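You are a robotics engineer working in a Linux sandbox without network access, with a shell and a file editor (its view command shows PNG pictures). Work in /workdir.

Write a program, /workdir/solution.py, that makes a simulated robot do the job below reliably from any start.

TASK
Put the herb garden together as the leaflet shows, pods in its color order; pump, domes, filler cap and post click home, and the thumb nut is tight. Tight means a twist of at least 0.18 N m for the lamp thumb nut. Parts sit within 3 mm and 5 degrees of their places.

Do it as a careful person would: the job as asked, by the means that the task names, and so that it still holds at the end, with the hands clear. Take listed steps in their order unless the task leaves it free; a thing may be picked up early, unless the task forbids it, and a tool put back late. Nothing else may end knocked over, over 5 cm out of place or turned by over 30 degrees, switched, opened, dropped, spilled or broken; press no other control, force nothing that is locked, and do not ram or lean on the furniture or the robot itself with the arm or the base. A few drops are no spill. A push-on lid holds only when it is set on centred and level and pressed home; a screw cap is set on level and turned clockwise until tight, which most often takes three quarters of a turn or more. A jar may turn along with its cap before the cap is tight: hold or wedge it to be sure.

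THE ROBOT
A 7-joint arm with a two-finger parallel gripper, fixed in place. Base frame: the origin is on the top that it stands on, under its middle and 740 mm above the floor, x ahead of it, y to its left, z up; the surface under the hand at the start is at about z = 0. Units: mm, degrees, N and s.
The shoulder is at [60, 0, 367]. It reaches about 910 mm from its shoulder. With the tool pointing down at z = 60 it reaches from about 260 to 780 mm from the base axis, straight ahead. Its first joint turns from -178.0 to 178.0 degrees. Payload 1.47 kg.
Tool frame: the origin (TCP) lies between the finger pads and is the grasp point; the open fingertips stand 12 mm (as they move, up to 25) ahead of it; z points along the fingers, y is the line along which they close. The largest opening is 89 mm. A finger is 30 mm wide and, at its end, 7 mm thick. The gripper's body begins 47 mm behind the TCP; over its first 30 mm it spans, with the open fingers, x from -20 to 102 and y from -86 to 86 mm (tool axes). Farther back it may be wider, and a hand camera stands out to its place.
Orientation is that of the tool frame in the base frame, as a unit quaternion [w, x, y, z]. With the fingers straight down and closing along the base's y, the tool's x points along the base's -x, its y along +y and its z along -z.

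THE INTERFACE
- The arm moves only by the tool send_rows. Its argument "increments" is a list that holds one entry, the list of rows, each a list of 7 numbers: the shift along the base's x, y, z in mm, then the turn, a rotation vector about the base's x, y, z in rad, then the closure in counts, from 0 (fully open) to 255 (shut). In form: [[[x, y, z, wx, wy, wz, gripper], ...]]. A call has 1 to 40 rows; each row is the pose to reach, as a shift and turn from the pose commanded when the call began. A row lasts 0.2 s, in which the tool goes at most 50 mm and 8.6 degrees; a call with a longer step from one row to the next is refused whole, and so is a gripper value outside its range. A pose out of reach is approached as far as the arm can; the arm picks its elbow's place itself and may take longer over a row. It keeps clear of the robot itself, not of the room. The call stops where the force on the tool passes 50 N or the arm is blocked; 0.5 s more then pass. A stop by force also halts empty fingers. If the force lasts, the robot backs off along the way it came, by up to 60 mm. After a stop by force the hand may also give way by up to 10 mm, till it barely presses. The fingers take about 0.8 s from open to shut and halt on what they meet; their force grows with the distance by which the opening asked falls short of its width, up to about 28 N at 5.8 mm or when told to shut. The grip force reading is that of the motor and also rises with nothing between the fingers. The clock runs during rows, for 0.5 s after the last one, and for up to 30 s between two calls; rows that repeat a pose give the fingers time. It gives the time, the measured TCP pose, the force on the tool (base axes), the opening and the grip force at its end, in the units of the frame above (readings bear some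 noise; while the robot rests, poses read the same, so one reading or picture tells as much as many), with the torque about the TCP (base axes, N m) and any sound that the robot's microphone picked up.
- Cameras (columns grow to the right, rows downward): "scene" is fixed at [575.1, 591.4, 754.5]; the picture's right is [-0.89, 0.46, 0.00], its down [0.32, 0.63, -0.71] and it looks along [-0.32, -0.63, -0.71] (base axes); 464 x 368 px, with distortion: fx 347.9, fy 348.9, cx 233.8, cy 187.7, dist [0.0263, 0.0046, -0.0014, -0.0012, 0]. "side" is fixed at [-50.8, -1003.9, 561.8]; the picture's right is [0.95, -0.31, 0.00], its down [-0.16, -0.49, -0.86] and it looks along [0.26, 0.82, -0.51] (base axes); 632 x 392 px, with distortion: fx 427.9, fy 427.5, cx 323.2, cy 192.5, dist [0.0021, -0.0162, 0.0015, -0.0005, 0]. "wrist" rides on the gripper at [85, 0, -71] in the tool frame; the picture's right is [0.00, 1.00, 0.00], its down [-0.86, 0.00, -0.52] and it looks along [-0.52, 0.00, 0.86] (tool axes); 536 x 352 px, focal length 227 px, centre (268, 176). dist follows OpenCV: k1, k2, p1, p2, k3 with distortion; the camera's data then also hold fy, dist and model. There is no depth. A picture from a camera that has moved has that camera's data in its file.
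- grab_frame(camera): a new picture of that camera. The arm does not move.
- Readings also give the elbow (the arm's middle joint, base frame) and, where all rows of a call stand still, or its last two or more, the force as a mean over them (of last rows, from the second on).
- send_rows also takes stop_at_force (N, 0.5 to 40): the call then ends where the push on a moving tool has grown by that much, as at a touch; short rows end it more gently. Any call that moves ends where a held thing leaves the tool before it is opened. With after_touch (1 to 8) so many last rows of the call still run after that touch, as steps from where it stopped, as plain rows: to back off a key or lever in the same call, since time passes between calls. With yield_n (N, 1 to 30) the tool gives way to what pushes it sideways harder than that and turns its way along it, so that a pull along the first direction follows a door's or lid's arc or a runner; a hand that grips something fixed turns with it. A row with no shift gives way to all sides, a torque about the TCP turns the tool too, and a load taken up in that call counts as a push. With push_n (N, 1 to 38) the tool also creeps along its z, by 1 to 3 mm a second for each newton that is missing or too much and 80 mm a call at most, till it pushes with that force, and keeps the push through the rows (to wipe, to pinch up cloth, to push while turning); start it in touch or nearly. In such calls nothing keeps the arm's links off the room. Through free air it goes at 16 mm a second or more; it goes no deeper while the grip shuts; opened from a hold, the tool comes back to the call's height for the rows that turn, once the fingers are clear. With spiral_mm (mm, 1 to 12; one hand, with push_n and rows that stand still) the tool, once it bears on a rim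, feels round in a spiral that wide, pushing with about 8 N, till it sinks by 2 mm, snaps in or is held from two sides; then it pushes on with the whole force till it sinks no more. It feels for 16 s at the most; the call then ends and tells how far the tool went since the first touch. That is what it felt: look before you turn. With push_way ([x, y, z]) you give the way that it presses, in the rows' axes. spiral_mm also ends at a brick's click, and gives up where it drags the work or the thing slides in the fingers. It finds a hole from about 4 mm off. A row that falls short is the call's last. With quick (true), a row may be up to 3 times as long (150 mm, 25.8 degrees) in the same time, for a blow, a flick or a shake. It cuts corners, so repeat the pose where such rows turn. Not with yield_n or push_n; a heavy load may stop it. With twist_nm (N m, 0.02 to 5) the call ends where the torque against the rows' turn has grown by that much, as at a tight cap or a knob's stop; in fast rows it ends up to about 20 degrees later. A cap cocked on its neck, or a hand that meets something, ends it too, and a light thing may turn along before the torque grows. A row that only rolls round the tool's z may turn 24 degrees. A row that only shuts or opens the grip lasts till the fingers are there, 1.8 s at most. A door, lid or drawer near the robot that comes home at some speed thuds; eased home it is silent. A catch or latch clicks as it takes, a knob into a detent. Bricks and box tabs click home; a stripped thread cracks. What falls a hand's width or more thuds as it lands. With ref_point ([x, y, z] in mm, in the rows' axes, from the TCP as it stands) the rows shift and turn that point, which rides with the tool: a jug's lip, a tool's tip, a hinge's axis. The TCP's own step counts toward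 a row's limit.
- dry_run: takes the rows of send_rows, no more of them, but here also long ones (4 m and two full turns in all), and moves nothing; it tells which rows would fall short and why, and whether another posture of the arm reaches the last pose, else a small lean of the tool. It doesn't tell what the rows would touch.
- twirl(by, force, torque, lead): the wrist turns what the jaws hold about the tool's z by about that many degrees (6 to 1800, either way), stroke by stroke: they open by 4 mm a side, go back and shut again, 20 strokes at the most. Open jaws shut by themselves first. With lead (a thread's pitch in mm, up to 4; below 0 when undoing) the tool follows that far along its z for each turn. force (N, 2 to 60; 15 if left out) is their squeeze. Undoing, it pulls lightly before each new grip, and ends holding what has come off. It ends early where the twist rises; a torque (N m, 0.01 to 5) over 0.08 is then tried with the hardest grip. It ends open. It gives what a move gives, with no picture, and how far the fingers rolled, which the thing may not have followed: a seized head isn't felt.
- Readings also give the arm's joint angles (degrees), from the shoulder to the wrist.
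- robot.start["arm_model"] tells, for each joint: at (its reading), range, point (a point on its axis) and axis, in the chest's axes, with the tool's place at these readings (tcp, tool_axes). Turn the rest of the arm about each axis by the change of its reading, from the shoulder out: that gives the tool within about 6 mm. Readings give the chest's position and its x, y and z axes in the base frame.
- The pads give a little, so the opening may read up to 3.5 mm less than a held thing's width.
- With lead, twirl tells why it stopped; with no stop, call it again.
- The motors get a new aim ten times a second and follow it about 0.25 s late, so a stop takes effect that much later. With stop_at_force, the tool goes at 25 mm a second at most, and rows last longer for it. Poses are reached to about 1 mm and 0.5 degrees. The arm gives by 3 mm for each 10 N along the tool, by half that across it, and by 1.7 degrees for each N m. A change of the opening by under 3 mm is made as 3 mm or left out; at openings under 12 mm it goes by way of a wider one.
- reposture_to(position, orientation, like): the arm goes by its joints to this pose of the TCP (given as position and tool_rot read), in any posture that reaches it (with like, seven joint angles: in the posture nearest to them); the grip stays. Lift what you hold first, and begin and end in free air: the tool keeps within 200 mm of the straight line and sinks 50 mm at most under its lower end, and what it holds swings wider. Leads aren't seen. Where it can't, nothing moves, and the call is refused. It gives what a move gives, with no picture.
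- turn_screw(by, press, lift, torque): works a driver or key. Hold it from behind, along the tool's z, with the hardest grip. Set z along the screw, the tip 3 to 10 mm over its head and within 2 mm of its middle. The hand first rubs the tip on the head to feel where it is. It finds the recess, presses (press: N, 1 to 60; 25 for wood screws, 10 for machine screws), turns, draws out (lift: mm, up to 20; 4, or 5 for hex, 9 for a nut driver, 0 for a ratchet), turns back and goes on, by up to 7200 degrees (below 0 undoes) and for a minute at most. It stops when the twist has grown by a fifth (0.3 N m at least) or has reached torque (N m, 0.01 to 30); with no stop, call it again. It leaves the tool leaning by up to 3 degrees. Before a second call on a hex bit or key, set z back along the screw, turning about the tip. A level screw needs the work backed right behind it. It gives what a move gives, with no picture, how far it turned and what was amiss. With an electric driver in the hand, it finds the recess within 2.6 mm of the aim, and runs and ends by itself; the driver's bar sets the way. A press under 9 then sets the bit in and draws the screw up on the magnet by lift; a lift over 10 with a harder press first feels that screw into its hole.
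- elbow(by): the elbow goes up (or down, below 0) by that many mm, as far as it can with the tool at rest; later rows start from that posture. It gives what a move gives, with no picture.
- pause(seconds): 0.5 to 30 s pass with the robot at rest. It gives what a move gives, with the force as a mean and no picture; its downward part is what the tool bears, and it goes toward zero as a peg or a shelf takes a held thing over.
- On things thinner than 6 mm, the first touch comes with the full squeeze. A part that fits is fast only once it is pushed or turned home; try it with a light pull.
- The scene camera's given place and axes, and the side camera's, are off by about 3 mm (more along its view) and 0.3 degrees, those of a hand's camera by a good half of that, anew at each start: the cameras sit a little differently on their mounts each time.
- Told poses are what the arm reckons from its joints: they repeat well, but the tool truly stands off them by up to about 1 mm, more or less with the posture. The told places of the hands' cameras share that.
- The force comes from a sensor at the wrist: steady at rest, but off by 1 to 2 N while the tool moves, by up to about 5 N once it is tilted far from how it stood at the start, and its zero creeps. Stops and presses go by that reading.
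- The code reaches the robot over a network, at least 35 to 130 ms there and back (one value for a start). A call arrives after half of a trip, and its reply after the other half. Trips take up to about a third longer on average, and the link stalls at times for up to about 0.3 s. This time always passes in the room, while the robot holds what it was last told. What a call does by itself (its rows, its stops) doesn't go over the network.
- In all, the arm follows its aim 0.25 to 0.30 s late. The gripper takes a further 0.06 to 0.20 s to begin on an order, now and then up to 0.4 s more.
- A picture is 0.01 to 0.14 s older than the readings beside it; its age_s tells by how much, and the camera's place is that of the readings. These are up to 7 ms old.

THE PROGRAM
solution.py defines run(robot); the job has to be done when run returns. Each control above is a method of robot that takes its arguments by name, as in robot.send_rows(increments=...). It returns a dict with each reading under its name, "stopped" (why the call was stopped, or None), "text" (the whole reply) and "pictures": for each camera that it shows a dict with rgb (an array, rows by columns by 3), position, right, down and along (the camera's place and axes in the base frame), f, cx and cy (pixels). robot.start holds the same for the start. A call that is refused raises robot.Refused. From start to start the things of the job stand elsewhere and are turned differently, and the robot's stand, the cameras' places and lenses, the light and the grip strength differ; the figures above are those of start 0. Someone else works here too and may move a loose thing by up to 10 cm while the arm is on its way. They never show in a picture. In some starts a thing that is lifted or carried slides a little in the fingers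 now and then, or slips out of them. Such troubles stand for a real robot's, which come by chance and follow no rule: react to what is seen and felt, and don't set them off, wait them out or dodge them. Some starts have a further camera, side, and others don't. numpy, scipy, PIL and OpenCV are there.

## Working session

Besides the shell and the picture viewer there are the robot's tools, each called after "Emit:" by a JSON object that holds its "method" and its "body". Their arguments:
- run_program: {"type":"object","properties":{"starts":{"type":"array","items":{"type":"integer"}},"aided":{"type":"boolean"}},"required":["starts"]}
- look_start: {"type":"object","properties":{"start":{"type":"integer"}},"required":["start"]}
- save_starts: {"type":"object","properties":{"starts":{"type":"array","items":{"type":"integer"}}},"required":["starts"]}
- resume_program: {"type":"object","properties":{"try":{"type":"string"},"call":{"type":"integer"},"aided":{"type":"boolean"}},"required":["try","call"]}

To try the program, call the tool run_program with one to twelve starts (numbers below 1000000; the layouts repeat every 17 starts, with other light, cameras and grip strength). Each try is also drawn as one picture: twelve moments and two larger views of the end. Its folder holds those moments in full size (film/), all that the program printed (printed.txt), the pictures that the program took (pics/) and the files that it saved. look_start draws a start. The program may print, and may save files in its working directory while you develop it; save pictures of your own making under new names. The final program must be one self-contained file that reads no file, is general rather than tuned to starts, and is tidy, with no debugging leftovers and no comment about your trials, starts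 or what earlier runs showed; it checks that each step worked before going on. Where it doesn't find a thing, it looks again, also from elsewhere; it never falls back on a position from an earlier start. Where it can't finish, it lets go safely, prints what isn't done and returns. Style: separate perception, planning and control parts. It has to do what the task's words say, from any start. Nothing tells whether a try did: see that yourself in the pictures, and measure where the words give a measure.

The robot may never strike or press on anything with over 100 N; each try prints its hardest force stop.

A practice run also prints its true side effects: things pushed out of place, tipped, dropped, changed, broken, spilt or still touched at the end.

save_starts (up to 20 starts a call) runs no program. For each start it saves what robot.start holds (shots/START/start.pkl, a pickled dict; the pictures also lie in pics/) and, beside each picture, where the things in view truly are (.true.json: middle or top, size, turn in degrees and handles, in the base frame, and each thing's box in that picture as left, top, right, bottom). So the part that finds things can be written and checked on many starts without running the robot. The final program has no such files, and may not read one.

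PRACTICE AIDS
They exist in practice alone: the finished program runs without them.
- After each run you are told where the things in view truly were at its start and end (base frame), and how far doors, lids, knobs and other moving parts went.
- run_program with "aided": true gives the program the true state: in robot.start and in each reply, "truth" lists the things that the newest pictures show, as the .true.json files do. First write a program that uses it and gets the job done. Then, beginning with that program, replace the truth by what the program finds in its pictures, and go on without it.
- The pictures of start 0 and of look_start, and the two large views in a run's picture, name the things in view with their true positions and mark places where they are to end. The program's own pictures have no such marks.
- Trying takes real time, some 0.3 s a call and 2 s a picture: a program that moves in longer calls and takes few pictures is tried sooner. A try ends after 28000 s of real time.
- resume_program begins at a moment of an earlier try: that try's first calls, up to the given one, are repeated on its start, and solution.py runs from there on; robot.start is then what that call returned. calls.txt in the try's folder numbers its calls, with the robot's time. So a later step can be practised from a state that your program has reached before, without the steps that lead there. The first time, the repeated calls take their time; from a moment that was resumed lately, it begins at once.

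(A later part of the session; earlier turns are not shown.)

Emit:
{"method": "run_program", "body": {"starts": [34,35,39,40,41,43], "aided": true}}

```text
start 34: the program ran to its end; ended at 669 s after 201 calls; force stops 0; side effects: none; picture: runs/026_start34/film.png
truly, at the start (base frame, mm): herb garden tank middle [250.0, -92.0, 44.0], turned -84.0 degrees; planting deck middle [315.0, 165.0, 18.0], turned 0.0 degrees; grow basket middle [-5.0, -373.0, 29.0], turned -31.0 degrees; basil seed pod middle [396.0, -467.0, 32.0], turned 131.0 degrees; grow basket middle [165.0, -299.0, 29.0], turned -177.0 degrees; chive seed pod middle [558.0, -347.0, 32.0], turned -111.0 degrees; grow basket middle [129.0, -492.0, 29.0], turned -76.0 degrees; dill seed pod middle [62.0, -473.0, 32.0], turned 69.0 degrees; grow basket middle [222.0, -417.0, 29.0], turned 53.0 degrees; thyme seed pod middle [137.0, -605.0, 32.0], turned 112.0 degrees; water gauge middle [397.0, -383.0, 57.0], turned -94.0 degrees; grow lamp middle [438.0, -95.0, 12.0], turned -95.0 degrees; water pump middle [101.0, -229.0, 20.0], turned -152.0 degrees; grow dome middle [203.0, 290.0, 19.0], turned -69.0 degrees; grow dome middle [314.0, 334.0, 19.0], turned -168.0 degrees; grow dome middle [435.0, 313.0, 19.0], turned 102.0 degrees
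truly, at the end (base frame, mm): herb garden tank middle [277.0, -79.0, 44.0], turned -84.0 degrees; planting deck middle [315.0, 165.0, 18.0], turned 0.0 degrees; grow basket middle [-5.0, -373.0, 29.0], turned -31.0 degrees; basil seed pod middle [396.0, -467.0, 32.0], turned 131.0 degrees; grow basket middle [165.0, -299.0, 29.0], turned -177.0 degrees; chive seed pod middle [558.0, -347.0, 32.0], turned -111.0 degrees; grow basket middle [129.0, -492.0, 29.0], turned -76.0 degrees; dill seed pod middle [62.0, -473.0, 32.0], turned 69.0 degrees; grow basket middle [222.0, -417.0, 29.0], turned 53.0 degrees; thyme seed pod middle [137.0, -605.0, 32.0], turned 112.0 degrees; water gauge middle [397.0, -383.0, 57.0], turned -94.0 degrees; grow lamp middle [438.0, -95.0, 12.0], turned -95.0 degrees; water pump middle [254.0, -120.0, 36.0], turned 82.0 degrees; grow dome middle [203.0, 290.0, 19.0], turned -69.0 degrees; grow dome middle [314.0, 334.0, 19.0], turned -168.0 degrees; grow dome middle [435.0, 313.0, 19.0], turned 102.0 degrees
pump: the part has left the fingers
pump: the part is not seen in its seat
pump: the fingers met something on their way to the part
pump: the part is not where it was
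pump: the part is not where it was
pump: the jaws shut to 55 mm instead of 52 mm
pump: the part is not where it was
pump: the part is not where it was
pump: the part is not where it was
pump: the part is not where it was
pump: the part is not where it was
pump: the jaws shut to 55 mm instead of 52 mm
Not done: pump, deck, basket 1, basket 2, basket 3, basket 4, green pod, purple pod, yellow pod, red pod, dome 1, dome 2, dome 3, dome 4, gauge, filler cap, post, lamp, thumb nut.

start 35: the program ran to its end; ended at 1130 s after 625 calls; force stops 0; side effects: none; picture: runs/026_start35/film.png
truly, at the start (base frame, mm): herb garden tank middle [413.0, -7.0, 44.0], turned -44.0 degrees; planting deck middle [256.0, 214.0, 18.0], turned 50.0 degrees; grow basket middle [494.0, -366.0, 29.0], turned -99.0 degrees; basil seed pod middle [853.0, -187.0, 32.0], turned 165.0 degrees; grow basket middle [282.0, -138.0, 29.0], turned -11.0 degrees; chive seed pod middle [422.0, -195.0, 32.0], turned 116.0 degrees; grow basket middle [605.0, -245.0, 29.0], turned -54.0 degrees; dill seed pod middle [805.0, -253.0, 32.0], turned -149.0 degrees; grow basket middle [750.0, -435.0, 29.0], turned 48.0 degrees; thyme seed pod middle [779.0, 4.0, 32.0], turned -132.0 degrees; water gauge middle [721.0, -157.0, 57.0], turned -50.0 degrees; grow lamp middle [535.0, 97.0, 12.0], turned -45.0 degrees; water pump middle [641.0, -388.0, 20.0], turned 134.0 degrees; grow dome middle [103.0, 401.0, 19.0], turned 59.0 degrees; grow dome middle [93.0, 258.0, 19.0], turned 173.0 degrees; grow dome middle [153.0, 320.0, 19.0], turned -41.0 degrees
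truly, at the end (base frame, mm): herb garden tank middle [413.0, -7.0, 44.0], turned -44.0 degrees; planting deck middle [402.0, -19.0, 97.0], turned -44.0 degrees; grow basket middle [341.0, 73.0, 79.0], turned -99.0 degrees; basil seed pod middle [342.0, 74.0, 86.0], turned -104.0 degrees; grow basket middle [444.0, -27.0, 79.0], turned -162.0 degrees; chive seed pod middle [392.0, 23.0, 86.0], turned -65.0 degrees; grow basket middle [392.0, 23.0, 79.0], turned 6.0 degrees; dill seed pod middle [443.0, -28.0, 86.0], turned -44.0 degrees; grow basket middle [496.0, -79.0, 79.0], turned -27.0 degrees; thyme seed pod middle [495.0, -78.0, 86.0], turned 168.0 degrees; water gauge middle [301.0, 32.0, 81.0], turned 67.0 degrees; grow lamp middle [434.0, 16.0, 232.0], turned -45.0 degrees; water pump middle [398.0, -22.0, 31.0], turned 136.0 degrees; grow dome middle [341.0, 73.0, 114.0], turned 74.0 degrees; grow dome middle [496.0, -79.0, 114.0], turned 68.0 degrees; grow dome middle [444.0, -27.0, 114.0], turned -88.0 degrees
The herb garden is put together.

start 39: the program ran to its end; ended at 1102 s after 601 calls; force stops 0; side effects: none; picture: runs/026_start39/film.png
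truly, at the start (base frame, mm): herb garden tank middle [390.0, -10.0, 44.0], turned -53.0 degrees; planting deck middle [247.0, 198.0, 18.0], turned 45.0 degrees; grow basket middle [577.0, -480.0, 29.0], turned -89.0 degrees; basil seed pod middle [688.0, -387.0, 32.0], turned -153.0 degrees; grow basket middle [544.0, -322.0, 29.0], turned 144.0 degrees; chive seed pod middle [848.0, -75.0, 32.0], turned 7.0 degrees; grow basket middle [481.0, -377.0, 29.0], turned 79.0 degrees; dill seed pod middle [579.0, -238.0, 32.0], turned 128.0 degrees; grow basket middle [825.0, -186.0, 29.0], turned 96.0 degrees; thyme seed pod middle [387.0, -247.0, 32.0], turned 11.0 degrees; water gauge middle [727.0, -146.0, 57.0], turned -59.0 degrees; grow lamp middle [536.0, 89.0, 12.0], turned -45.0 degrees; water pump middle [284.0, -172.0, 20.0], turned 100.0 degrees; grow dome middle [80.0, 248.0, 19.0], turned -67.0 degrees; grow dome middle [86.0, 367.0, 19.0], turned 81.0 degrees; grow dome middle [169.0, 306.0, 19.0], turned -56.0 degrees
truly, at the end (base frame, mm): herb garden tank middle [390.0, -10.0, 44.0], turned -53.0 degrees; planting deck middle [376.0, -19.0, 97.0], turned -53.0 degrees; grow basket middle [416.0, -35.0, 79.0], turned -52.0 degrees; basil seed pod middle [330.0, 80.0, 86.0], turned 32.0 degrees; grow basket middle [372.0, 22.0, 79.0], turned 16.0 degrees; chive seed pod middle [372.0, 22.0, 86.0], turned 74.0 degrees; grow basket middle [330.0, 80.0, 79.0], turned 85.0 degrees; dill seed pod middle [415.0, -35.0, 86.0], turned 75.0 degrees; grow basket middle [459.0, -91.0, 79.0], turned -17.0 degrees; thyme seed pod middle [459.0, -90.0, 86.0], turned -26.0 degrees; water gauge middle [283.0, 45.0, 81.0], turned 67.0 degrees; grow lamp middle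 [415.0, 10.0, 232.0], turned -54.0 degrees; water pump middle [373.0, -22.0, 31.0], turned -53.0 degrees; grow dome middle [459.0, -91.0, 114.0], turned 172.0 degrees; grow dome middle [372.0, 22.0, 114.0], turned 117.0 degrees; grow dome middle [416.0, -35.0, 114.0], turned -34.0 degrees
The herb garden is put together.

start 40: the program ran to its end; ended at 1227 s after 674 calls; force stops 0; side effects: none; picture: runs/026_start40/film.png
truly, at the start (base frame, mm): herb garden tank middle [263.0, -174.0, 44.0], turned -92.0 degrees; planting deck middle [316.0, 77.0, 18.0], turned 2.0 degrees; grow basket middle [99.0, -266.0, 29.0], turned -121.0 degrees; basil seed pod middle [238.0, -588.0, 32.0], turned -40.0 degrees; grow basket middle [176.0, -498.0, 29.0], turned -116.0 degrees; chive seed pod middle [87.0, -353.0, 32.0], turned 95.0 degrees; grow basket middle [5.0, -627.0, 29.0], turned -113.0 degrees; dill seed pod middle [121.0, -585.0, 32.0], turned -60.0 degrees; grow basket middle [425.0, -586.0, 29.0], turned 104.0 degrees; thyme seed pod middle [237.0, -688.0, 32.0], turned 86.0 degrees; water gauge middle [410.0, -476.0, 57.0], turned -99.0 degrees; grow lamp middle [433.0, -182.0, 12.0], turned -88.0 degrees; water pump middle [174.0, -407.0, 20.0], turned 171.0 degrees; grow dome middle [174.0, 204.0, 19.0], turned -78.0 degrees; grow dome middle [349.0, 248.0, 19.0], turned 77.0 degrees; grow dome middle [527.0, 105.0, 19.0], turned 46.0 degrees
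truly, at the end (base frame, mm): herb garden tank middle [262.0, -172.0, 44.0], turned -92.0 degrees; planting deck middle [246.0, -171.0, 97.0], turned -92.0 degrees; grow basket middle [269.0, -136.0, 79.0], turned -77.0 degrees; basil seed pod middle [273.0, -64.0, 86.0], turned 44.0 degrees; grow basket middle [271.0, -63.0, 79.0], turned -77.0 degrees; chive seed pod middle [269.0, -135.0, 86.0], turned -134.0 degrees; grow basket middle [267.0, -208.0, 79.0], turned -84.0 degrees; dill seed pod middle [267.0, -208.0, 86.0], turned -16.0 degrees; grow basket middle [265.0, -280.0, 79.0], turned 176.0 degrees; thyme seed pod middle [266.0, -280.0, 86.0], turned -168.0 degrees; water gauge middle [214.0, -62.0, 81.0], turned -45.0 degrees; grow lamp middle [294.0, -173.0, 232.0], turned -93.0 degrees; water pump middle [241.0, -172.0, 31.0], turned -92.0 degrees; grow dome middle [265.0, -280.0, 114.0], turned -154.0 degrees; grow dome middle [271.0, -63.0, 114.0], turned 30.0 degrees; grow dome middle [269.0, -136.0, 114.0], turned -76.0 degrees
dome 2: the part is not where it was
post: the part stops 35 mm above its seat
The herb garden is put together.

start 41: the program ran to its end; ended at 135 s after 61 calls; force stops 0; side effects: none; picture: runs/026_start41/film.png
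truly, at the start (base frame, mm): herb garden tank middle [287.0, -93.0, 44.0], turned -88.0 degrees; planting deck middle [240.0, 169.0, 18.0], turned -3.0 degrees; grow basket middle [247.0, -313.0, 29.0], turned -91.0 degrees; basil seed pod middle [144.0, -401.0, 32.0], turned 59.0 degrees; grow basket middle [208.0, -634.0, 29.0], turned 100.0 degrees; chive seed pod middle [481.0, -461.0, 32.0], turned -76.0 degrees; grow basket middle [117.0, -187.0, 29.0], turned -46.0 degrees; dill seed pod middle [381.0, -624.0, 32.0], turned 76.0 degrees; grow basket middle [412.0, -517.0, 29.0], turned -113.0 degrees; thyme seed pod middle [127.0, -282.0, 32.0], turned -117.0 degrees; water gauge middle [423.0, -380.0, 57.0], turned -79.0 degrees; grow lamp middle [446.0, -121.0, 12.0], turned -92.0 degrees; water pump middle [50.0, -409.0, 20.0], turned -119.0 degrees; grow dome middle [158.0, 322.0, 19.0], turned 104.0 degrees; grow dome middle [237.0, 354.0, 19.0], turned 74.0 degrees; grow dome middle [514.0, 243.0, 19.0], turned -127.0 degrees
truly, at the end (base frame, mm): herb garden tank middle [284.0, -95.0, 44.0], turned -86.0 degrees; planting deck middle [240.0, 169.0, 18.0], turned -3.0 degrees; grow basket middle [247.0, -313.0, 29.0], turned -91.0 degrees; basil seed pod middle [144.0, -401.0, 32.0], turned 59.0 degrees; grow basket middle [208.0, -634.0, 29.0], turned 100.0 degrees; chive seed pod middle [481.0, -461.0, 32.0], turned -76.0 degrees; grow basket middle [117.0, -187.0, 29.0], turned -46.0 degrees; dill seed pod middle [381.0, -624.0, 32.0], turned 76.0 degrees; grow basket middle [412.0, -517.0, 29.0], turned -113.0 degrees; thyme seed pod middle [127.0, -282.0, 32.0], turned -117.0 degrees; water gauge middle [423.0, -380.0, 57.0], turned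 -79.0 degrees; grow lamp middle [446.0, -121.0, 12.0], turned -92.0 degrees; water pump middle [263.0, -96.0, 31.0], turned 94.0 degrees; grow dome middle [237.0, 354.0, 19.0], turned 74.0 degrees; grow dome middle [514.0, 243.0, 19.0], turned -127.0 degrees; grow dome middle [309.0, 306.0, 19.0], turned -83.0 degrees
deck: there is no free way
deck: there is no free way
deck: there is no free way
deck: there is no free way
deck: there is no free way
deck: there is no free way
deck: there is no free way
deck: there is no free way
deck: there is no free way
deck: there is no free way
deck: there is no free way
deck: there is no free way
Not done: deck, basket 1, basket 2, basket 3, basket 4, green pod, purple pod, yellow pod, red pod, dome 1, dome 2, dome 3, dome 4, gauge, filler cap, post, lamp, thumb nut.

start 43: the program ran to its end; ended at 1278 s after 659 calls; force stops 0; side effects: none; picture: runs/026_start43/film.png
truly, at the start (base frame, mm): herb garden tank middle [48.0, -289.0, 44.0], turned 4.0 degrees; planting deck middle [302.0, -2.0, 18.0], turned -5.0 degrees; grow basket middle [5.0, -504.0, 29.0], turned -121.0 degrees; basil seed pod middle [170.0, -444.0, 32.0], turned -77.0 degrees; grow basket middle [126.0, -785.0, 29.0], turned 33.0 degrees; chive seed pod middle [396.0, -613.0, 32.0], turned 77.0 degrees; grow basket middle [318.0, -284.0, 29.0], turned -124.0 degrees; dill seed pod middle [276.0, -379.0, 32.0], turned 143.0 degrees; grow basket middle [148.0, -510.0, 29.0], turned -84.0 degrees; thyme seed pod middle [459.0, -621.0, 32.0], turned -5.0 degrees; water gauge middle [428.0, -517.0, 57.0], turned -96.0 degrees; grow lamp middle [442.0, -269.0, 12.0], turned -92.0 degrees; water pump middle [18.0, -620.0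, 20.0], turned -67.0 degrees; grow dome middle [471.0, 167.0, 19.0], turned 56.0 degrees; grow dome middle [311.0, -179.0, 19.0], turned -29.0 degrees; grow dome middle [385.0, 121.0, 19.0], turned 93.0 degrees
truly, at the end (base frame, mm): herb garden tank middle [47.0, -286.0, 44.0], turned 5.0 degrees; planting deck middle [49.0, -303.0, 97.0], turned 5.0 degrees; grow basket middle [10.0, -284.0, 79.0], turned -86.0 degrees; basil seed pod middle [-61.0, -289.0, 86.0], turned -178.0 degrees; grow basket middle [156.0, -272.0, 79.0], turned 145.0 degrees; chive seed pod middle [10.0, -283.0, 86.0], turned 123.0 degrees; grow basket middle [-62.0, -290.0, 79.0], turned 105.0 degrees; dill seed pod middle [81.0, -277.0, 86.0], turned -93.0 degrees; grow basket middle [82.0, -279.0, 79.0], turned 175.0 degrees; thyme seed pod middle [155.0, -272.0, 86.0], turned -161.0 degrees; water gauge middle [-56.0, -346.0, 81.0], turned -100.0 degrees; grow lamp middle [45.0, -255.0, 232.0], turned 4.0 degrees; water pump middle [49.0, -307.0, 31.0], turned -175.0 degrees; grow dome middle [-62.0, -290.0, 114.0], turned -26.0 degrees; grow dome middle [156.0, -272.0, 114.0], turned -106.0 degrees; grow dome middle [82.0, -279.0, 114.0], turned -112.0 degrees
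purple pod: the part has left the fingers
The herb garden is put together.
```

```bash
cd /workdir; cut -c1-220 runs/026_start34/log.txt | head -90; echo; cut -c1-220 runs/026_start41/log.txt | head -40; ls runs/026_start34
```

```text
[  44  165] survey 14 pics lack [] ['green pod', 'purple pod', 'yellow pod', 'red pod'] mount [1.38, 0.26, -0.26, 0.28, 0.08, -0.09]
[  44  200] plan pump ('1.1 tilt 0 at', [100.0, -228.0], 'stage lean 0', 'lean 0')
[  76  220]    refused it found no way there; nothing moved [ -94.   32.   -2.   77.   22.   78. -111.] [-116.  -13.   49.  175.   36.   17.   48.]
[  86  227]   swing off [ 33.   2. -44.   2. -33.  -3.  21.]
[  86  228]   sight pic 15 pump m0.88 s0.65 n52 d [ 0.3 -0.1] -0.0
[  97  235]   feel True off [0.5 0.2 0.2] z39.5 F[ 0. -0.  0.] w52.0 
[ 100  238]   grasp z39.1 F[-0. -0.  0.] w36.0 
[ 113  252]   slide [-0.2  1.8 -1.8] [-0.1  0.3  0.1] s0.66 n31
[ 118  257]   feel True off [-0.1  0.1 -0. ] z60.9 F[-0.  0. -1.] w36.0 
[ 122  262]   feel False off [-0.4  0.7  8.8] z41.7 F[-0. -0.  1.] w36.0 : the force on the
[ 125  267] plan pump ('2.3 tilt 12 at', [-14.0, 397.0], '', 'lean 0')
[ 133  273]   sight pic 18 pump m0.79 s0.73 n61 d [-0.5 -0.1] -0.5
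[ 138  277]   feel True off [-0.7  0.4 -0.1] z38.8 F[-0.  0.  0.] w68.0 
[ 141  279]   grasp z40.0 F[-1.  0.  4.] w52.0 
[ 151  291]    reply thud the held thing left the tool; the commanded pose is now the measured one w 21.5 
[ 151  291] PRINT pump: the part has left the fingers
[ 151  292]   garden pic 20 False s0.12 n189 tank [0. 0.] 0.0 base [0. 0.]
[ 151  292]   sight pic 20 pump m0.26 s0.24 n62 d [0.6 1.3] 0.7
[ 166  304]   garden pic 22 False s0.07 n300 tank [0. 0.] 0.0 base [0. 0.]
[ 166  304]   sight pic 22 pump m0.24 s0.08 n96 d [-2.2 -0. ] 0.5
[ 166  304] PRINT pump: the part is not seen in its seat
[ 173  316]    refused it found no way there; nothing moved [-41. -20.  38. 161.  -0.  52. 144.] [-58. -21.  44. 174.  18.  33. 141.]
[ 176  318]   swing off [ 10.   3. -14.   0. -11.  -1.   7.]
[ 190  329]   feel False off [-0.3  0.  13.7] z65.6 F[-1. -0.  3.] w68.8 : the force on the
[ 190  329] PRINT pump: the fingers met something on their way to the part
[ 194  332]  look_for pump [228.8 -92.7  33. ]
[ 208  346]    cand pic 24 pump m0.71 s0.63 [ 255. -119.   31.] lean 0 True
[ 208  346]    cand pic 24 pump m0.76 s0.50 [186. 136.  32.] lean 145 False
[ 208  346]    cand pic 24 pump m0.75 s0.44 [188. 129.  32.] lean 145 False
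[ 208  346]  looked; lack []
[ 208  348] plan pump ('3.0 tilt 12 at', [255.0, -119.0], '', 'lean 0')
[ 218  355]   sight pic 25 pump m0.44 s0.27 n41 d [-3.5  0.1] 0.4
[ 218  355] PRINT pump: the part is not where it was
[ 218  355]  look_for pump [ 254.9 -118.8   31. ]
[ 229  366]    cand pic 27 pump m0.71 s0.28 [ 321. -219.   19.] lean 144 False
[ 229  366]    cand pic 27 pump m0.73 s0.24 [256. -91.  30.] lean 144 False
[ 229  366]    cand pic 27 pump m0.67 s0.28 [ 253. -135.   37.] lean 90 False
[ 239  379]    cand pic 29 pump m0.67 s0.57 [ 255. -119.   31.] lean 0 True
[ 239  379]    cand pic 29 pump m0.71 s0.29 [ 325. -205.   19.] lean 145 False
[ 239  379]    cand pic 29 pump m0.67 s0.26 [ 253. -136.   37.] lean 90 False
[ 239  379]  looked; lack []
[ 239  424] plan pump ('3.3 tilt 0 at', [255.0, -119.0], 'stage lean 0', 'lean 0')
[ 270  446]    refused it found no way there; nothing moved [ -77.  -38.    9.  148.   21.   84. -136.] [-73. -19.  57. 175.  46.  22. -54.]
[ 275  450]   swing off [ 19.   4. -25.   2. -19.  -5.  12.]
[ 275  451]   sight pic 30 pump m0.43 s0.30 n53 d [-2.4  0.6] 1.3
[ 275  451] PRINT pump: the part is not where it was
[ 275  451]  look_for pump [ 254.6 -118.8   31. ]
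[ 286  462]    cand pic 32 pump m0.66 s0.58 [ 255. -119.   31.] lean 0 True
[ 286  462]    cand pic 32 pump m0.73 s0.24 [186. 134.  32.] lean 145 False
[ 286  462]    cand pic 32 pump m0.68 s0.28 [ 253. -135.   37.] lean 90 False
[ 286  462]  looked; lack []
[ 286  508] plan pump ('3.6 tilt 12 at', [255.0, -119.0], 'stage lean 0', 'lean 0')
[ 320  530]   sight pic 33 pump m0.56 s0.42 n52 d [ 2.5 -0.1] 0.3
[ 331  538]   feel True off [-0.2  0.4 -0.3] z47.2 F[ 0. -0.  0.] w68.0 
[ 334  541] PRINT pump: the jaws shut to 55 mm instead of 52 mm
[ 338  545]  look_for pump [ 257.3 -119.    31. ]
[ 352  558]    cand pic 35 pump m0.69 s0.46 [ 255. -122.   30.] lean 145 True
[ 352  558]    cand pic 35 pump m0.71 s0.32 [ 320. -204.   19.] lean 144 False
[ 352  558]    cand pic 35 pump m0.66 s0.29 [ 254. -123.   31.] lean 0 False
[ 352  558]  looked; lack []
[ 352  657] plan pump ('5.8 tilt 148 at', [255.0, -122.0], 'stage lean 90', 'lean 145')
[ 385  679]   sight pic 36 pump m0.71 s0.36 n13 d [-3.9  0.9] -4.5
[ 386  680]   sight pic 37 pump m0.72 s0.24 n22 d [-0.6 -0.6] -1.0
[ 386  680] PRINT pump: the part is not where it was
[ 386  680]  look_for pump [ 250.9 -121.4   29.7]
[ 400  693]    cand pic 39 pump m0.64 s0.55 [ 255. -120.   31.] lean 0 True
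[ 400  693]    cand pic 39 pump m0.68 s0.25 [ 253. -136.   37.] lean 90 False
[ 400  693]    cand pic 39 pump m0.62 s0.29 [ 262. -136.   37.] lean 90 False
[ 400  693]  looked; lack []
[ 400  746] plan pump ('4.5 tilt 22 at', [255.0, -120.0], 'stage lean 0', 'lean 0')
[ 437  771]   sight pic 40 pump m-0.30 s0.29 n36 d [-3.5  0.4] -0.5
[ 437  771] PRINT pump: the part is not where it was
[ 437  771]  look_for pump [ 254.5 -119.6   31. ]
[ 448  782]    cand pic 42 pump m0.73 s0.63 [ 255. -120.   31.] lean 0 True
[ 448  782]    cand pic 42 pump m0.75 s0.39 [ 255. -120.   30.] lean 145 False
[ 448  782]    cand pic 42 pump m0.73 s0.36 [ 258. -121.   30.] lean 144 False
[ 448  782]  looked; lack []
[ 448  837] plan pump ('5.8 tilt 0 at', [255.0, -120.0], 'stage lean 0', 'lean 0')
[ 483  859]    refused it found no way there; nothing moved [-14. -41. -22. 174. -20.  46.  -9.] [-71. -18.  54. 175.  43.  22. -51.]
[ 490  864]   swing off [ 57.   4. -80.   2. -65.  -4.  42.]
[ 490  865]   sight pic 43 pump m0.51 s0.35 n52 d [-2.1 -0.1] 4.8
[ 490  865] PRINT pump: the part is not where it was
[ 490  865]  look_for pump [ 254.6 -119.6   31. ]
[ 502  876]    cand pic 45 pump m0.66 s0.59 [ 254. -119.   31.] lean 0 True
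[ 502  876]    cand pic 45 pump m0.67 s0.26 [ 254. -136.   37.] lean 89 False
[ 502  876]    cand pic 45 pump m0.69 s0.21 [ 251. -107.   29.] lean 90 False
[ 502  876]  looked; lack []
[ 502  924] plan pump ('7.0 tilt 22 at', [254.0, -119.0], 'stage lean 0', 'lean 0')
[ 538  948]   sight pic 46 pump m-0.30 s0.29 n36 d [-2.4  0.2] 0.3
[ 538  948] PRINT pump: the part is not where it was

[  41  171] survey 15 pics lack [] ['green pod', 'purple pod', 'yellow pod', 'red pod'] mount [-1.36, -0.97, 0.43, -0.21, 0.13, -0.22]
[  41  175] plan pump ('1.2 tilt 0 at', [51.0, -409.0], '', 'lean 0')
[  77  199]   sight pic 16 pump m0.79 s0.66 n59 d [-0.9 -0.6] 0.4
[  82  202]   feel True off [-0.2  0.3 -0.3] z39.0 F[-0. -0.  0.] w67.9 
[  86  205]   grasp z40.0 F[ 0. -0.  0.] w52.1 
[  91  212]   slide [-1.4 -0.5 -1.7] [ 0.1 -0.6 -0.1] s0.56 n33
[  91  212]   garden pic 18 True s0.68 n126 tank [-0.1 -0.9] -0.1 base [-0.1 -0.9]
[ 105  226]   feel True off [0.1 0.1 0.2] z63.9 F[ 0.  0. -0.] w52.1 
[ 109  231]   feel False off [ 0.3 -0.7  7.3] z57.0 F[ 0. -0.  0.] w52.1 : the force on the
[ 125  253]    reply snap None w 52.1 
[ 125  253]   push 9 {'spiral_mm': 5} moved [ -5.1  -1.8 -16.5] z40.5 F[-0. -2. 12.] w52.1 
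[ 125  254]   bear 22.0 k11.4 moved [0. 0. 0.] []
[ 130  262] plan deck ('2.2 tilt 22 at', [241.0, 169.0], '', 'lean 0')
[ 135  265] PRINT deck: there is no free way
[ 135  268] plan deck ('2.8 tilt 22 at', [241.0, 169.0], '', 'lean 0')
[ 135  269] PRINT deck: there is no free way
[ 135  289] plan deck ('4.7 tilt 22 at', [241.0, 169.0], '', 'lean 0')
[ 135  289] PRINT deck: there is no free way
[ 135  306] plan deck ('5.3 tilt 22 at', [241.0, 169.0], '', 'lean 0')
[ 135  306] PRINT deck: there is no free way
[ 135  326] plan deck ('7.2 tilt 22 at', [241.0, 169.0], '', 'lean 0')
[ 135  326] PRINT deck: there is no free way
[ 135  343] plan deck ('7.8 tilt 22 at', [241.0, 169.0], '', 'lean 0')
[ 135  343] PRINT deck: there is no free way
[ 135  363] plan deck ('9.7 tilt 22 at', [241.0, 169.0], '', 'lean 0')
[ 135  363] PRINT deck: there is no free way
[ 135  384] plan deck ('10.3 tilt 22 at', [241.0, 169.0], '', 'lean 0')
[ 135  384] PRINT deck: there is no free way
[ 135  407] plan deck ('12.2 tilt 22 at', [241.0, 169.0], '', 'lean 0')
[ 135  408] PRINT deck: there is no free way
[ 135  429] plan deck ('12.8 tilt 22 at', [241.0, 169.0], '', 'lean 0')
[ 135  430] PRINT deck: there is no free way
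[ 135  453] plan deck ('14.7 tilt 22 at', [241.0, 169.0], '', 'lean 0')
[ 135  453] PRINT deck: there is no free way
[ 135  473] plan deck ('15.3 tilt 22 at', [241.0, 169.0], '', 'lean 0')
[ 135  473] PRINT deck: there is no free way
[ 135  473] PRINT Not done: deck, basket 1, basket 2, basket 3, basket 4, green pod, purple pod, yellow pod, red pod, dome 1, dome 2, dome 3, dome 4, gauge, filler cap, post, lamp, thumb nut.
calls.txt
film
film.png
log.txt
pics
printed.txt
scene.pkl
solution.py
trace.pkl
```

```bash
cd /workdir && cat pd.py show.py; cat src/b_kit.py
```

```text
"""dev helpers for the real perception"""
import json,glob,os,time,sys
for f in [os.path.basename(f)[:-3] for f in sorted(glob.glob('/workdir/src/*.py'))]: exec(compile(open(f'/workdir/src/{f}.py').read(),f'/workdir/src/{f}.py','exec'))
from mont import mont
np.set_printoptions(precision=2,suppress=True,linewidth=170)
CAMERA0=pose([85,0,-71],np.array([[0,1,0],[-.8562,0,-.5167],[-.5167,0,.8562]]).T)
def load(f,mount,opening=88.8):
    d=json.load(open(f[:-4]+'.json')); d['rgb']=cv2.imread(f)[:,:,::-1].copy()
    T=pose(d['position'],Rotation.from_matrix(np.c_[d['right'],d['down'],d['along']]).as_matrix())
    v=View(d,T@inverse(CAMERA0),opening,mount); v.file=f; return v
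def V(run,n,mount,opening=88.8): return load(glob.glob(f'/workdir/runs/{run:03d}_*/pics/{n:03d}_wrist.png')[0],mount,opening)
def survey(n,mount):
    d0=glob.glob(f'/workdir/runs/00[78]_start{n}')[0]; d=(glob.glob(f'/workdir/runs/018_start{n}')+[d0])[0]
    mount.balance_on_wood([{'rgb':cv2.imread(f)[:,:,::-1]} for f in sorted(glob.glob(d+'/pics/*wrist.png'))[1:]])
    return [load(f,mount) for f in sorted(glob.glob(d+'/pics/*wrist.png'))[1:]],json.load(open(d0+'/truth.json'))
def draw(view,things,others=(),size=None,scale=1.0):
    im=(view.rgb[:,:,::-1]*255).astype(np.uint8); E=[Edges(view,t,[*things,*others]) for t in things]
    px=np.vstack([e.pixels for e in E]+[np.zeros((0,2))]); x0=y0=0
    w=nearest_marks(E,0.6)[1] if len(px) else []
    if size and len(px):
        x0,y0=np.maximum(px.min(0)-8,0).astype(int); x1,y1=(px.max(0)+8).astype(int); im=im[y0:y1,x0:x1]; scale=size/max(im.shape[:2])
    elif size: return np.zeros((10,10,3),np.uint8)
    im=cv2.resize(im,None,fx=scale,fy=scale,interpolation=cv2.INTER_CUBIC)
    for p,k in zip(px,w): cv2.circle(im,tuple(np.round(((p-(x0,y0)+.5)*scale-.5)*16).astype(int)),18,(0,255,0) if k>.4 else (0,0,255),-1,cv2.LINE_AA,4)
    return im
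NAMES={'tank':TANK,'deck':DECK,'lamp':LAMP,'pump':PUMP,'basket':BASKET,'dome':DOME,'gauge':GAUGE,'basil':PODS['green'],'chive':PODS['purple'],'dill':PODS['yellow'],'thyme':PODS['red']}
def truth_of(T,kind): return [t for t in T if any(k in t['name'] and v is kind for k,v in NAMES.items())]
def ortho(views,z=0,res=3.0,lim=1000):
    line=np.arange(-lim,lim,res); X,Y=np.meshgrid(line,line[::-1]); P=np.stack([X,Y,0*X+z],-1)
    best=np.full(X.shape,1e9); out=np.zeros(X.shape+(3,),np.uint8)
    for v in views:
        i=v.index(P); d=np.where(v.open[i]&((P-v.eye)@v.camera[:3,2]>0),np.linalg.norm(P-v.eye,axis=-1),1e9); m=d<best
        out[m]=(v.rgb[i][...,::-1]*255).astype(np.uint8)[m]; best=np.minimum(best,d)
    return out,lambda p:(int((p[0]+lim)/res),int((lim-p[1])/res))
ST=Thing(STAND,np.eye(4))
def from_truth(T,k):
    t=truth_of(T,k)[0]; return Thing(k,upright(*t['centre'][:2],0,t['yaw'])@pose((-k.middle[0],-k.middle[1],0)))
def calibrated(n):
    m=Mount(); views,T=survey(n,m); th=[from_truth(T,k) for k in (TANK,DECK,LAMP)]
    for t in th: align([t],views,[ST,*th],level_frame(t),level_doubt(t,3,1))
    calibrate(m,th,views,[ST,*th]); return m,views,T,th
def rectify(v,frame,x0,x1,y0,y1,s):
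    X,Y=np.meshgrid(np.arange(x0,x1,1/s),np.arange(y1,y0,-1/s)); P=carry(frame,np.stack([X,Y,0*X],-1))
    return (np.clip(v.sample(v.rgb,v.project(P)),0,1)[...,::-1]*255*v.shows(P)[...,None]).astype(np.uint8)
import pickle
KINDS={k.name:k for k in KIT}
def scene_of(n):
    outline,things=pickle.load(open(f'/workdir/sc/{n%17}.pkl','rb')); sc=Scene(outline)
    for name,p in things: sc.add(Thing(KINDS[name],p))
    return sc
def topmap(sc,extra=(),res=2.6,size=520):
    im=np.full((size,size,3),255,np.uint8); f=lambda p:(int(size/2-(p[1])/res*1.0),int(size*0.62-p[0]/res))
    cv2.polylines(im,[np.array([f(p) for p in sc.outline])],True,(0,120,200))
    for r in (215,720): cv2.circle(im,f((60,0)),int(r/res),(200,200,200))
    for t in [*sc.things,*extra]:
        if t.kind in (TABLE,WALL): continue
        col=(0,0,255) if t in extra else (150,150,150) if t in sc.fixtures else (0,0,0)
        P=carry(t.pose,t.kind.skin)
        for p in P[P[:,2]<400]: cv2.circle(im,f(p),0,col)
        if t.kind.bands: cv2.putText(im,t.kind.name[:3],f(t.middle+(10,-22,0)),0,0.35,(255,0,0))
    return im
ALLK={k.name:k for k in [*KIT,TABLE,STAND,WALL,LEAFLET_PROP]}
class Tr:
    """trace of a run: Tr('020_start26').view(k), .things(k)"""
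    def __init__(s,run):
        s.d=glob.glob(f'/workdir/runs/{run}')[0]; s.tr={t[1]:t for t in pickle.load(open(s.d+'/trace.pkl','rb'))}
        s.files=sorted(glob.glob(s.d+'/pics/*_wrist.png'))[1:]
    def view(s,k):
        t=s.tr[k]; m=Mount(); last=s.tr[max(s.tr)]; m.error,m.balance=last[6].copy(),last[7]
        f=s.files[k-1]; d=json.load(open(f[:-4]+'.json')); d['rgb']=cv2.imread(f)[:,:,::-1].copy()
        return View(d,t[2],t[3],m)
    def things(s,k): return [Thing(ALLK[n],p) for n,p in s.tr[min(k,max(s.tr))][4]]
    def held(s,k): t=s.tr[k]; return [Thing(ALLK[t[5][0]],t[2]@t[5][1])] if t[5] else []
    def show(s,k,after=1,scale=1.0):
        v=s.view(k); th=[t for t in s.things(k+after) if t.kind in KIT]+s.held(k)
        im=draw(v,[t for t in th if np.linalg.norm(t.middle-v.eye)<450],th,scale=scale); cv2.putText(im,str(k),(5,20),0,0.7,(0,255,255)); return im
def sheet(ims,cols,f='v/s.png'):
    h=max(i.shape[0] for i in ims); w=max(i.shape[1] for i in ims); out=np.zeros((h*((len(ims)+cols-1)//cols),w*cols,3),np.uint8)
    for n,i in enumerate(ims): out[n//cols*h:n//cols*h+i.shape[0],n%cols*w:n%cols*w+i.shape[1]]=i
    cv2.imwrite('/workdir/'+f,out)
exec(open('/workdir/pd.py').read())
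# show.py RUN scale cols k k k   (k<0: raw picture)
T=Tr(sys.argv[1]); sc=float(sys.argv[2]); ks=list(map(int,sys.argv[4:]))
def raw(k):
    im=cv2.resize(cv2.imread(T.files[k-1]),None,fx=sc,fy=sc,interpolation=cv2.INTER_CUBIC); cv2.putText(im,str(k),(5,20),0,0.7,(0,255,255)); return im
sheet([T.show(k,scale=sc) if k>0 else raw(-k) for k in ks],int(sys.argv[3]))


class Kind:
    """A sort of thing: its shape, its symmetry, where the fingers may take it, and how it comes to rest.

    period   turn about its z after which it looks the same (0 if it is round)
    bands    (heading, width, x, y, lowest, highest): the jaws close to that width across that
             heading, on the line x, y between those heights
    spares   further bands, which do for moving it about but not for fitting it
    topples  (axis, degrees) by which it may lie turned after a fall
    stance   its pose when it stands as the kit is laid out
    """

    def __init__(self, name, shape, period=360, bands=(), spares=(), topples=(), stance=np.eye(4)):
        self.name, self.shape, self.period = name, shape, period
        self.bands, self.spares, self.topples, self.stance = bands, spares, topples, stance
        self.low, self.high = shape.bounds()
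        self.middle = (self.low + self.high) / 2
        self.radius = float(np.linalg.norm(self.high - self.low)) / 2

    def rests(self):
        """Its poses at rest over the table: the stance, then the toppled ones."""
        toppled = [pose(rot=turn(axis, degrees)) for axis, degrees in self.topples]
        return [self.stance, *(raised(frame, -carry(frame, self.shape.skin(3)[0])[:, 2].min()) for frame in toppled)]

    def skin(self):
        return self.shape.skin(np.clip(self.radius / 8, 5, 14))[0]

    def spins(self):
        """The turns about its z that leave it the same."""
        return [upright(0, 0, 0, yaw) for yaw in np.arange(0, 360, self.period or 15)]


class Thing:
    """A thing of some kind at some pose."""

    def __init__(self, kind, frame):
        self.kind, self.pose = kind, frame

    @property
    def middle(self):
        return carry(self.pose, self.kind.middle)

    @property
    def stands(self):
        return self.pose[2, 2] > 0.9

    def distance(self, points):
        return self.kind.shape.distance(carry(inverse(self.pose), points))

    def hides(self, points, eye, grow=-0.3):
        back = inverse(self.pose)
        return self.kind.shape.hides(carry(back, points), carry(back, eye), grow)


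POD_PLACES = (-108.0, -36.0, 36.0, 108.0)
POD_ROW, FRONT_ROW, SOCKET = 22.0, -35.0, 81.0
POLE = np.array([-110.0, 175.0])
POD_COLOURS = ("green", "purple", "yellow", "red")


def tank_shape():
    shape = Shape().painted("white").box(307, 126, 0, 11).box(32, 32, 0, 86, y=SOCKET).bore(10, 86, y=SOCKET)
    for s in (-1, 1):
        shape.box(309, 4, 3, 87.3, y=s * 63).box(4, 129, 3, 87.3, x=s * 153)
    shape.painted(None)
    for s in (-1, 1):
        for length, width, x, y, counts in ((39, 2.8, 0, s * 20.1 - 5, (5, 0)), (2.8, 23.4, s * 28, -5, (0, 4))):
            shape.box(length, width, 11, 15.9, x, y).frame(length, width, 15.9, x, y, counts, contour=1)
            shape.frame(length, width, 11, x, y, counts, contour=-1)
        shape.line((s * 59.7, -65.3, 25.7), (s * 59.7, -65.3, 54.4), 5)
        shape.line((-60, -65.3, 40 + s * 14.4), (60, -65.3, 40 + s * 14.4), 10)
    shape.frame(310.2, 130.2, 87.3, counts=(24, 12), contour=1).frame(302, 122.1, 87.3, counts=(24, 12), contour=-1)
    shape.frame(306, 125.6, 0, counts=(12, 0), contour=-1).corners(32, 32, 0, 86, y=SOCKET)
    return shape.frame(32, 32, 86, y=SOCKET, contour=1).frame(20.6, 20.6, 86, y=SOCKET)


def deck_shape():
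    shape = Shape().painted("grey").box(310, 130, 9, 13).box(60, 12, 13, 35, y=FRONT_ROW)
    shape.painted(None).box(300, 120, 0, 9)
    for x, y, radius in [(x, POD_ROW, 18.7) for x in POD_PLACES] + [(-108, FRONT_ROW, 6.8), (108, FRONT_ROW, 11.1)]:
        shape.bore(radius, 13, x, y).ring(radius, 13, x, y, count=int(radius + 8))
    return shape.frame(310, 130, 13, counts=(24, 12)).frame(59, 11, 35, y=FRONT_ROW, counts=(6, 2))


def lamp_shape():
    shape = Shape().painted("white").box(260, 48, 0, 16, y=-59).box(24, 20, 0, 16, y=-25.5).box(32, 32, 0, 24)
    shape.frame(259, 47, 15.5, y=-59, counts=(16, 6)).frame(259, 47, 0.5, y=-59, counts=(16, 6))
    return shape.bore(7, 24).frame(32, 32, 24).frame(15, 15, 24, counts=(4, 4)).frame(32, 32, 0).corners(32, 32, 0, 24)


def pump_shape():
    shape = Shape().painted("dark").box(52, 36, 0, 29).box(49, 33, 0, 30)
    shape.frame(51.2, 35.4, 29.4, counts=(10, 8)).frame(51.2, 35.4, 0.8, counts=(10, 8)).corners(51, 35, 0, 29)
    return shape.painted("teal").cone(4.3, 30, 4.3, 40, limb=2).ring(4.2, 40, count=12)


def basket_shape():
    shape = Shape().painted("black").cone(14, 0, 18, 42, limb=8).cone(24.5, 42, 24.5, 45).cone(20, 45, 20, 57, limb=3)
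    return shape.ring(14, 0).ring(24.5, 42, count=40).ring(24.5, 45, count=40).ring(19.4, 57.3).ring(16.8, 57.5)


def pod_shape(colour):
    shape = Shape().painted("brown").cone(11, 0, 14, 50, limb=10).ring(10.8, 0)
    return shape.painted(colour).cone(15, 50, 15, 64, limb=4).ring(15, 50).ring(15, 64)


def dome_shape():
    shape = Shape().painted("sky").cone(23.5, 0, 23.5, 25.5, limb=8).cone(23.5, 25.5, 20, 33.5).cone(20, 33.5, 12, 36.9)
    return shape.fillet(23.5, 37, 11.5).ring(23.6, 0, count=48).ring(23.6, 4.2, count=48)


def cap_shape():
    shape = Shape().painted("blue").cone(10.5, 0, 10.5, 8.6, limb=2).cone(16, 8.6, 16, 21.8, limb=4)
    return shape.cone(16, 21.8, 14.2, 24).ring(10.5, 0, count=20).ring(16, 8.6).ring(16, 21.8).ring(14.2, 24)


def gauge_shape():
    shape = Shape().cone(4, 0, 7, 8).cone(11.1, 60.5, 11.1, 63).painted("white").cone(7, 8, 7, 60.5, limb=10)
    shape.ring(7, 8, count=20).ring(11.1, 61, count=24).ring(11.1, 63, count=16).ring(6.3, 98.5, count=20)
    for z in (72, 81, 90):
        shape.ring(6.3, z, count=10)
    return shape.painted("orange").cone(6.3, 63, 6.3, 98.5, limb=6)


def nut_shape():
    shape = Shape().painted("grey").cone(15, 0, 15, 18.7, limb=4).cone(15, 18.7, 12.1, 22)
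    return shape.ring(15, 0).ring(15, 18.7).ring(12.1, 22).ring(4.6, 0, count=16)


def post_shape():
    shape = Shape().box(20, 20, 0, 166.5).box(14, 14, 167.5, 190.4)
    shape.painted("sky").box(20, 20, 166.5, 167.5).box(14, 14, 190.4, 191.4).cone(3.8, 191.4, 3.8, 203.5, limb=2)
    shape.corners(19.5, 19.5, 0, 167.5, count=12).frame(19.5, 19.5, 167.5).frame(19.5, 19.5, 0, counts=(10, 10))
    return shape.corners(13.5, 13.5, 167.5, 191.6).frame(13.5, 13.5, 191.6, counts=(4, 4)).ring(3, 204, count=12)


def holder_shape():
    shape = Shape().box(120, 60, 0, 38, x=30).box(36, 36, 38, 62)
    shape.frame(120, 60, 38, x=30, counts=(12, 8)).frame(120, 60, 0, x=30, counts=(12, 8))
    return shape.corners(120, 60, 0, 38, x=30).frame(36, 36, 62).corners(36, 36, 38, 62, count=3)


def rack_shape():
    shape = Shape().box(232, 48, 0, 30)
    for x in RACK_PLACES:
        shape.ring(13, 30, x, count=20).bore(13, 30, x)
    return shape.frame(232, 48, 30, counts=(16, 5)).frame(232, 48, 0, counts=(16, 5))


def stand_shape():
    """The robot's own plate, foot, column and pole."""
    shape = Shape().box(280, 350, 58, 100, y=45).cone(130, 0, 130, 22).cone(100, 22, 100, 58)
    return shape.cone(66, 100, 66, 430, x=60).cone(30, 100, 30, 1200, *POLE)


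def fingertip(opening):
    """How far the fingertips stand ahead of the TCP."""
    return float(np.sqrt(55 ** 2 - (opening / 2 - 9) ** 2) - 30)


@functools.lru_cache(maxsize=None)
def gripper_kind(opening):
    """The gripper and its camera in the tool's frame, for an opening in whole mm."""
    shape, tip, inner = Shape(), fingertip(opening), opening / 2
    knuckle = max(inner + 42, 62)
    for s in (-1, 1):
        shape.box(30, 7.5, tip - 16, tip, y=s * (inner + 3.75)).box(30, 10, tip - 40, tip - 16, y=s * (inner + 5))
        shape.box(24, 22, tip - 62, tip - 38, y=s * (inner + 13)).box(20, 26, -66, tip - 58, y=s * (inner + 19))
    shape.box(18, 2 * knuckle, -80, -52).box(48, 104, -77, -47, x=3).box(74, 104, -150, -77)
    shape.box(24, 40, -125, -80, x=-46).box(50, 40, -112, -84, x=55)
    return Kind("gripper", shape.box(36, 42, -105, -60, x=94))


def open_fingers_shape():
    """The edges of the fully open fingers that stand out against the background, in the tool's frame."""
    shape = Shape().box(74, 104, -150, -77)
    for s in (-1, 1):
        shape.line((-14, s * 44.2, -22), (-14, s * 44.2, 6)).line((-11, s * 44.45, 11), (9, s * 44.45, 11))
        shape.line((14, s * 53.65, -26), (14, s * 53.65, -8)).line((14, s * 47.3, 12), (14, s * 51, 12), 5)
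    return shape


RACK_PLACES = (-88.5, -29.5, 29.5, 88.5)
RACK_FLOOR = 5.0
LEAFLET_SIZE = (422.0, 302.0)

TANK = Kind("tank", tank_shape())
DECK = Kind("deck", deck_shape(), bands=[(heading, 12, 0, FRONT_ROW, 16, 35) for heading in (0, 180)])
LAMP = Kind("lamp", lamp_shape(), bands=[(heading, 32, 0, 0, 4, 24) for heading in (90, 270)])
PUMP = Kind("pump", pump_shape(), 180, [(0, 36, 0, 0, 15, 30), (90, 52, 0, 0, 12, 30)],
            [(0, 36, 0, 0, 4, 24), (90, 52, 0, 0, 4, 24)], [("x", 90), ("y", 90), ("x", 145)])
BASKET = Kind("basket", basket_shape(), 0, [(0, 40, 0, 0, 46.5, 57)], [(0, 34, 0, 0, 12, 30)], [("y", 76), ("y", 180)])
PODS = {colour: Kind(colour + " pod", pod_shape(colour), 0, [(0, 30, 0, 0, 54.5, 64)], [(0, 27, 0, 0, 20, 40)],
                     [("y", 85.4), ("y", 180)]) for colour in POD_COLOURS}
DOME = Kind("dome", dome_shape(), 0, [(0, 47, 0, 0, 6, 24)], [], [("y", 90), ("y", 180)])
CAP = Kind("filler cap", cap_shape(), 0, [(0, 32, 0, 0, 10.5, 22)], [], [("y", 90), ("y", 180)])
NUT = Kind("thumb nut", nut_shape(), 0, [(0, 30, 0, 0, 4, 18)], [], [("y", 90), ("y", 180)])
GAUGE = Kind("gauge", gauge_shape(), 0, [(0, 15, 0, 0, 74, 98)], [], [("y", 85.5)], upright(0, 0, 8))
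POST = Kind("post", post_shape(), 90, [(0, 20, 0, 0, 144, 167)], [(0, 20, 0, 0, 95, 120)], [("y", 90)], upright(0, 0, 42))
HOLDER = Kind("holder", holder_shape())
RACK = Kind("rack", rack_shape(), 180)
RACK_HOLE = Kind("hole", Shape().painted("hole").cone(13, 29.5, 13, 30).ring(13, 30), 0)
LEAFLET = Kind("leaflet", Shape().painted("print").box(*LEAFLET_SIZE, -3, 0).frame(*LEAFLET_SIZE, 0, counts=(30, 24)),
               stance=pose((0, 0, 134.5), turn("x", 60)))
LEAFLET_PROP = Kind("leaflet's prop", Shape().box(LEAFLET_SIZE[0], 45, 0, 266, y=97).box(LEAFLET_SIZE[0], 75, 0, 130, y=38))
WALL = Kind("wall", Shape().box(4000, 200, -100, 1500, y=100))
OPEN_FINGERS = Kind("fingers", open_fingers_shape())
STAND = Kind("stand", stand_shape())
TABLE = Kind("table", Shape().box(4000, 4000, -100, 0))

# How many there are of each kind.
KIT = {LEAFLET: 1, TANK: 1, DECK: 1, LAMP: 1, PUMP: 1, BASKET: 4, **{pod: 1 for pod in PODS.values()},
       DOME: 4, CAP: 1, NUT: 1, GAUGE: 1, POST: 1, RACK: 1, HOLDER: 1}
LARGE, SMALL = (LEAFLET, TANK, DECK, LAMP), (PUMP, BASKET, *PODS.values(), DOME, CAP, NUT)
IN_HOLDER = {POST: POST.stance, GAUGE: upright(65, 0) @ GAUGE.stance}

# Where the leaflet's fifth panel draws the pods' caps, on the sheet.
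LEAFLET_PODS = np.array([(-169.0, 5.0, 0), (-155.3, 0.3, 0), (-141.6, -4.4, 0), (-127.9, -9.1, 0)])
```

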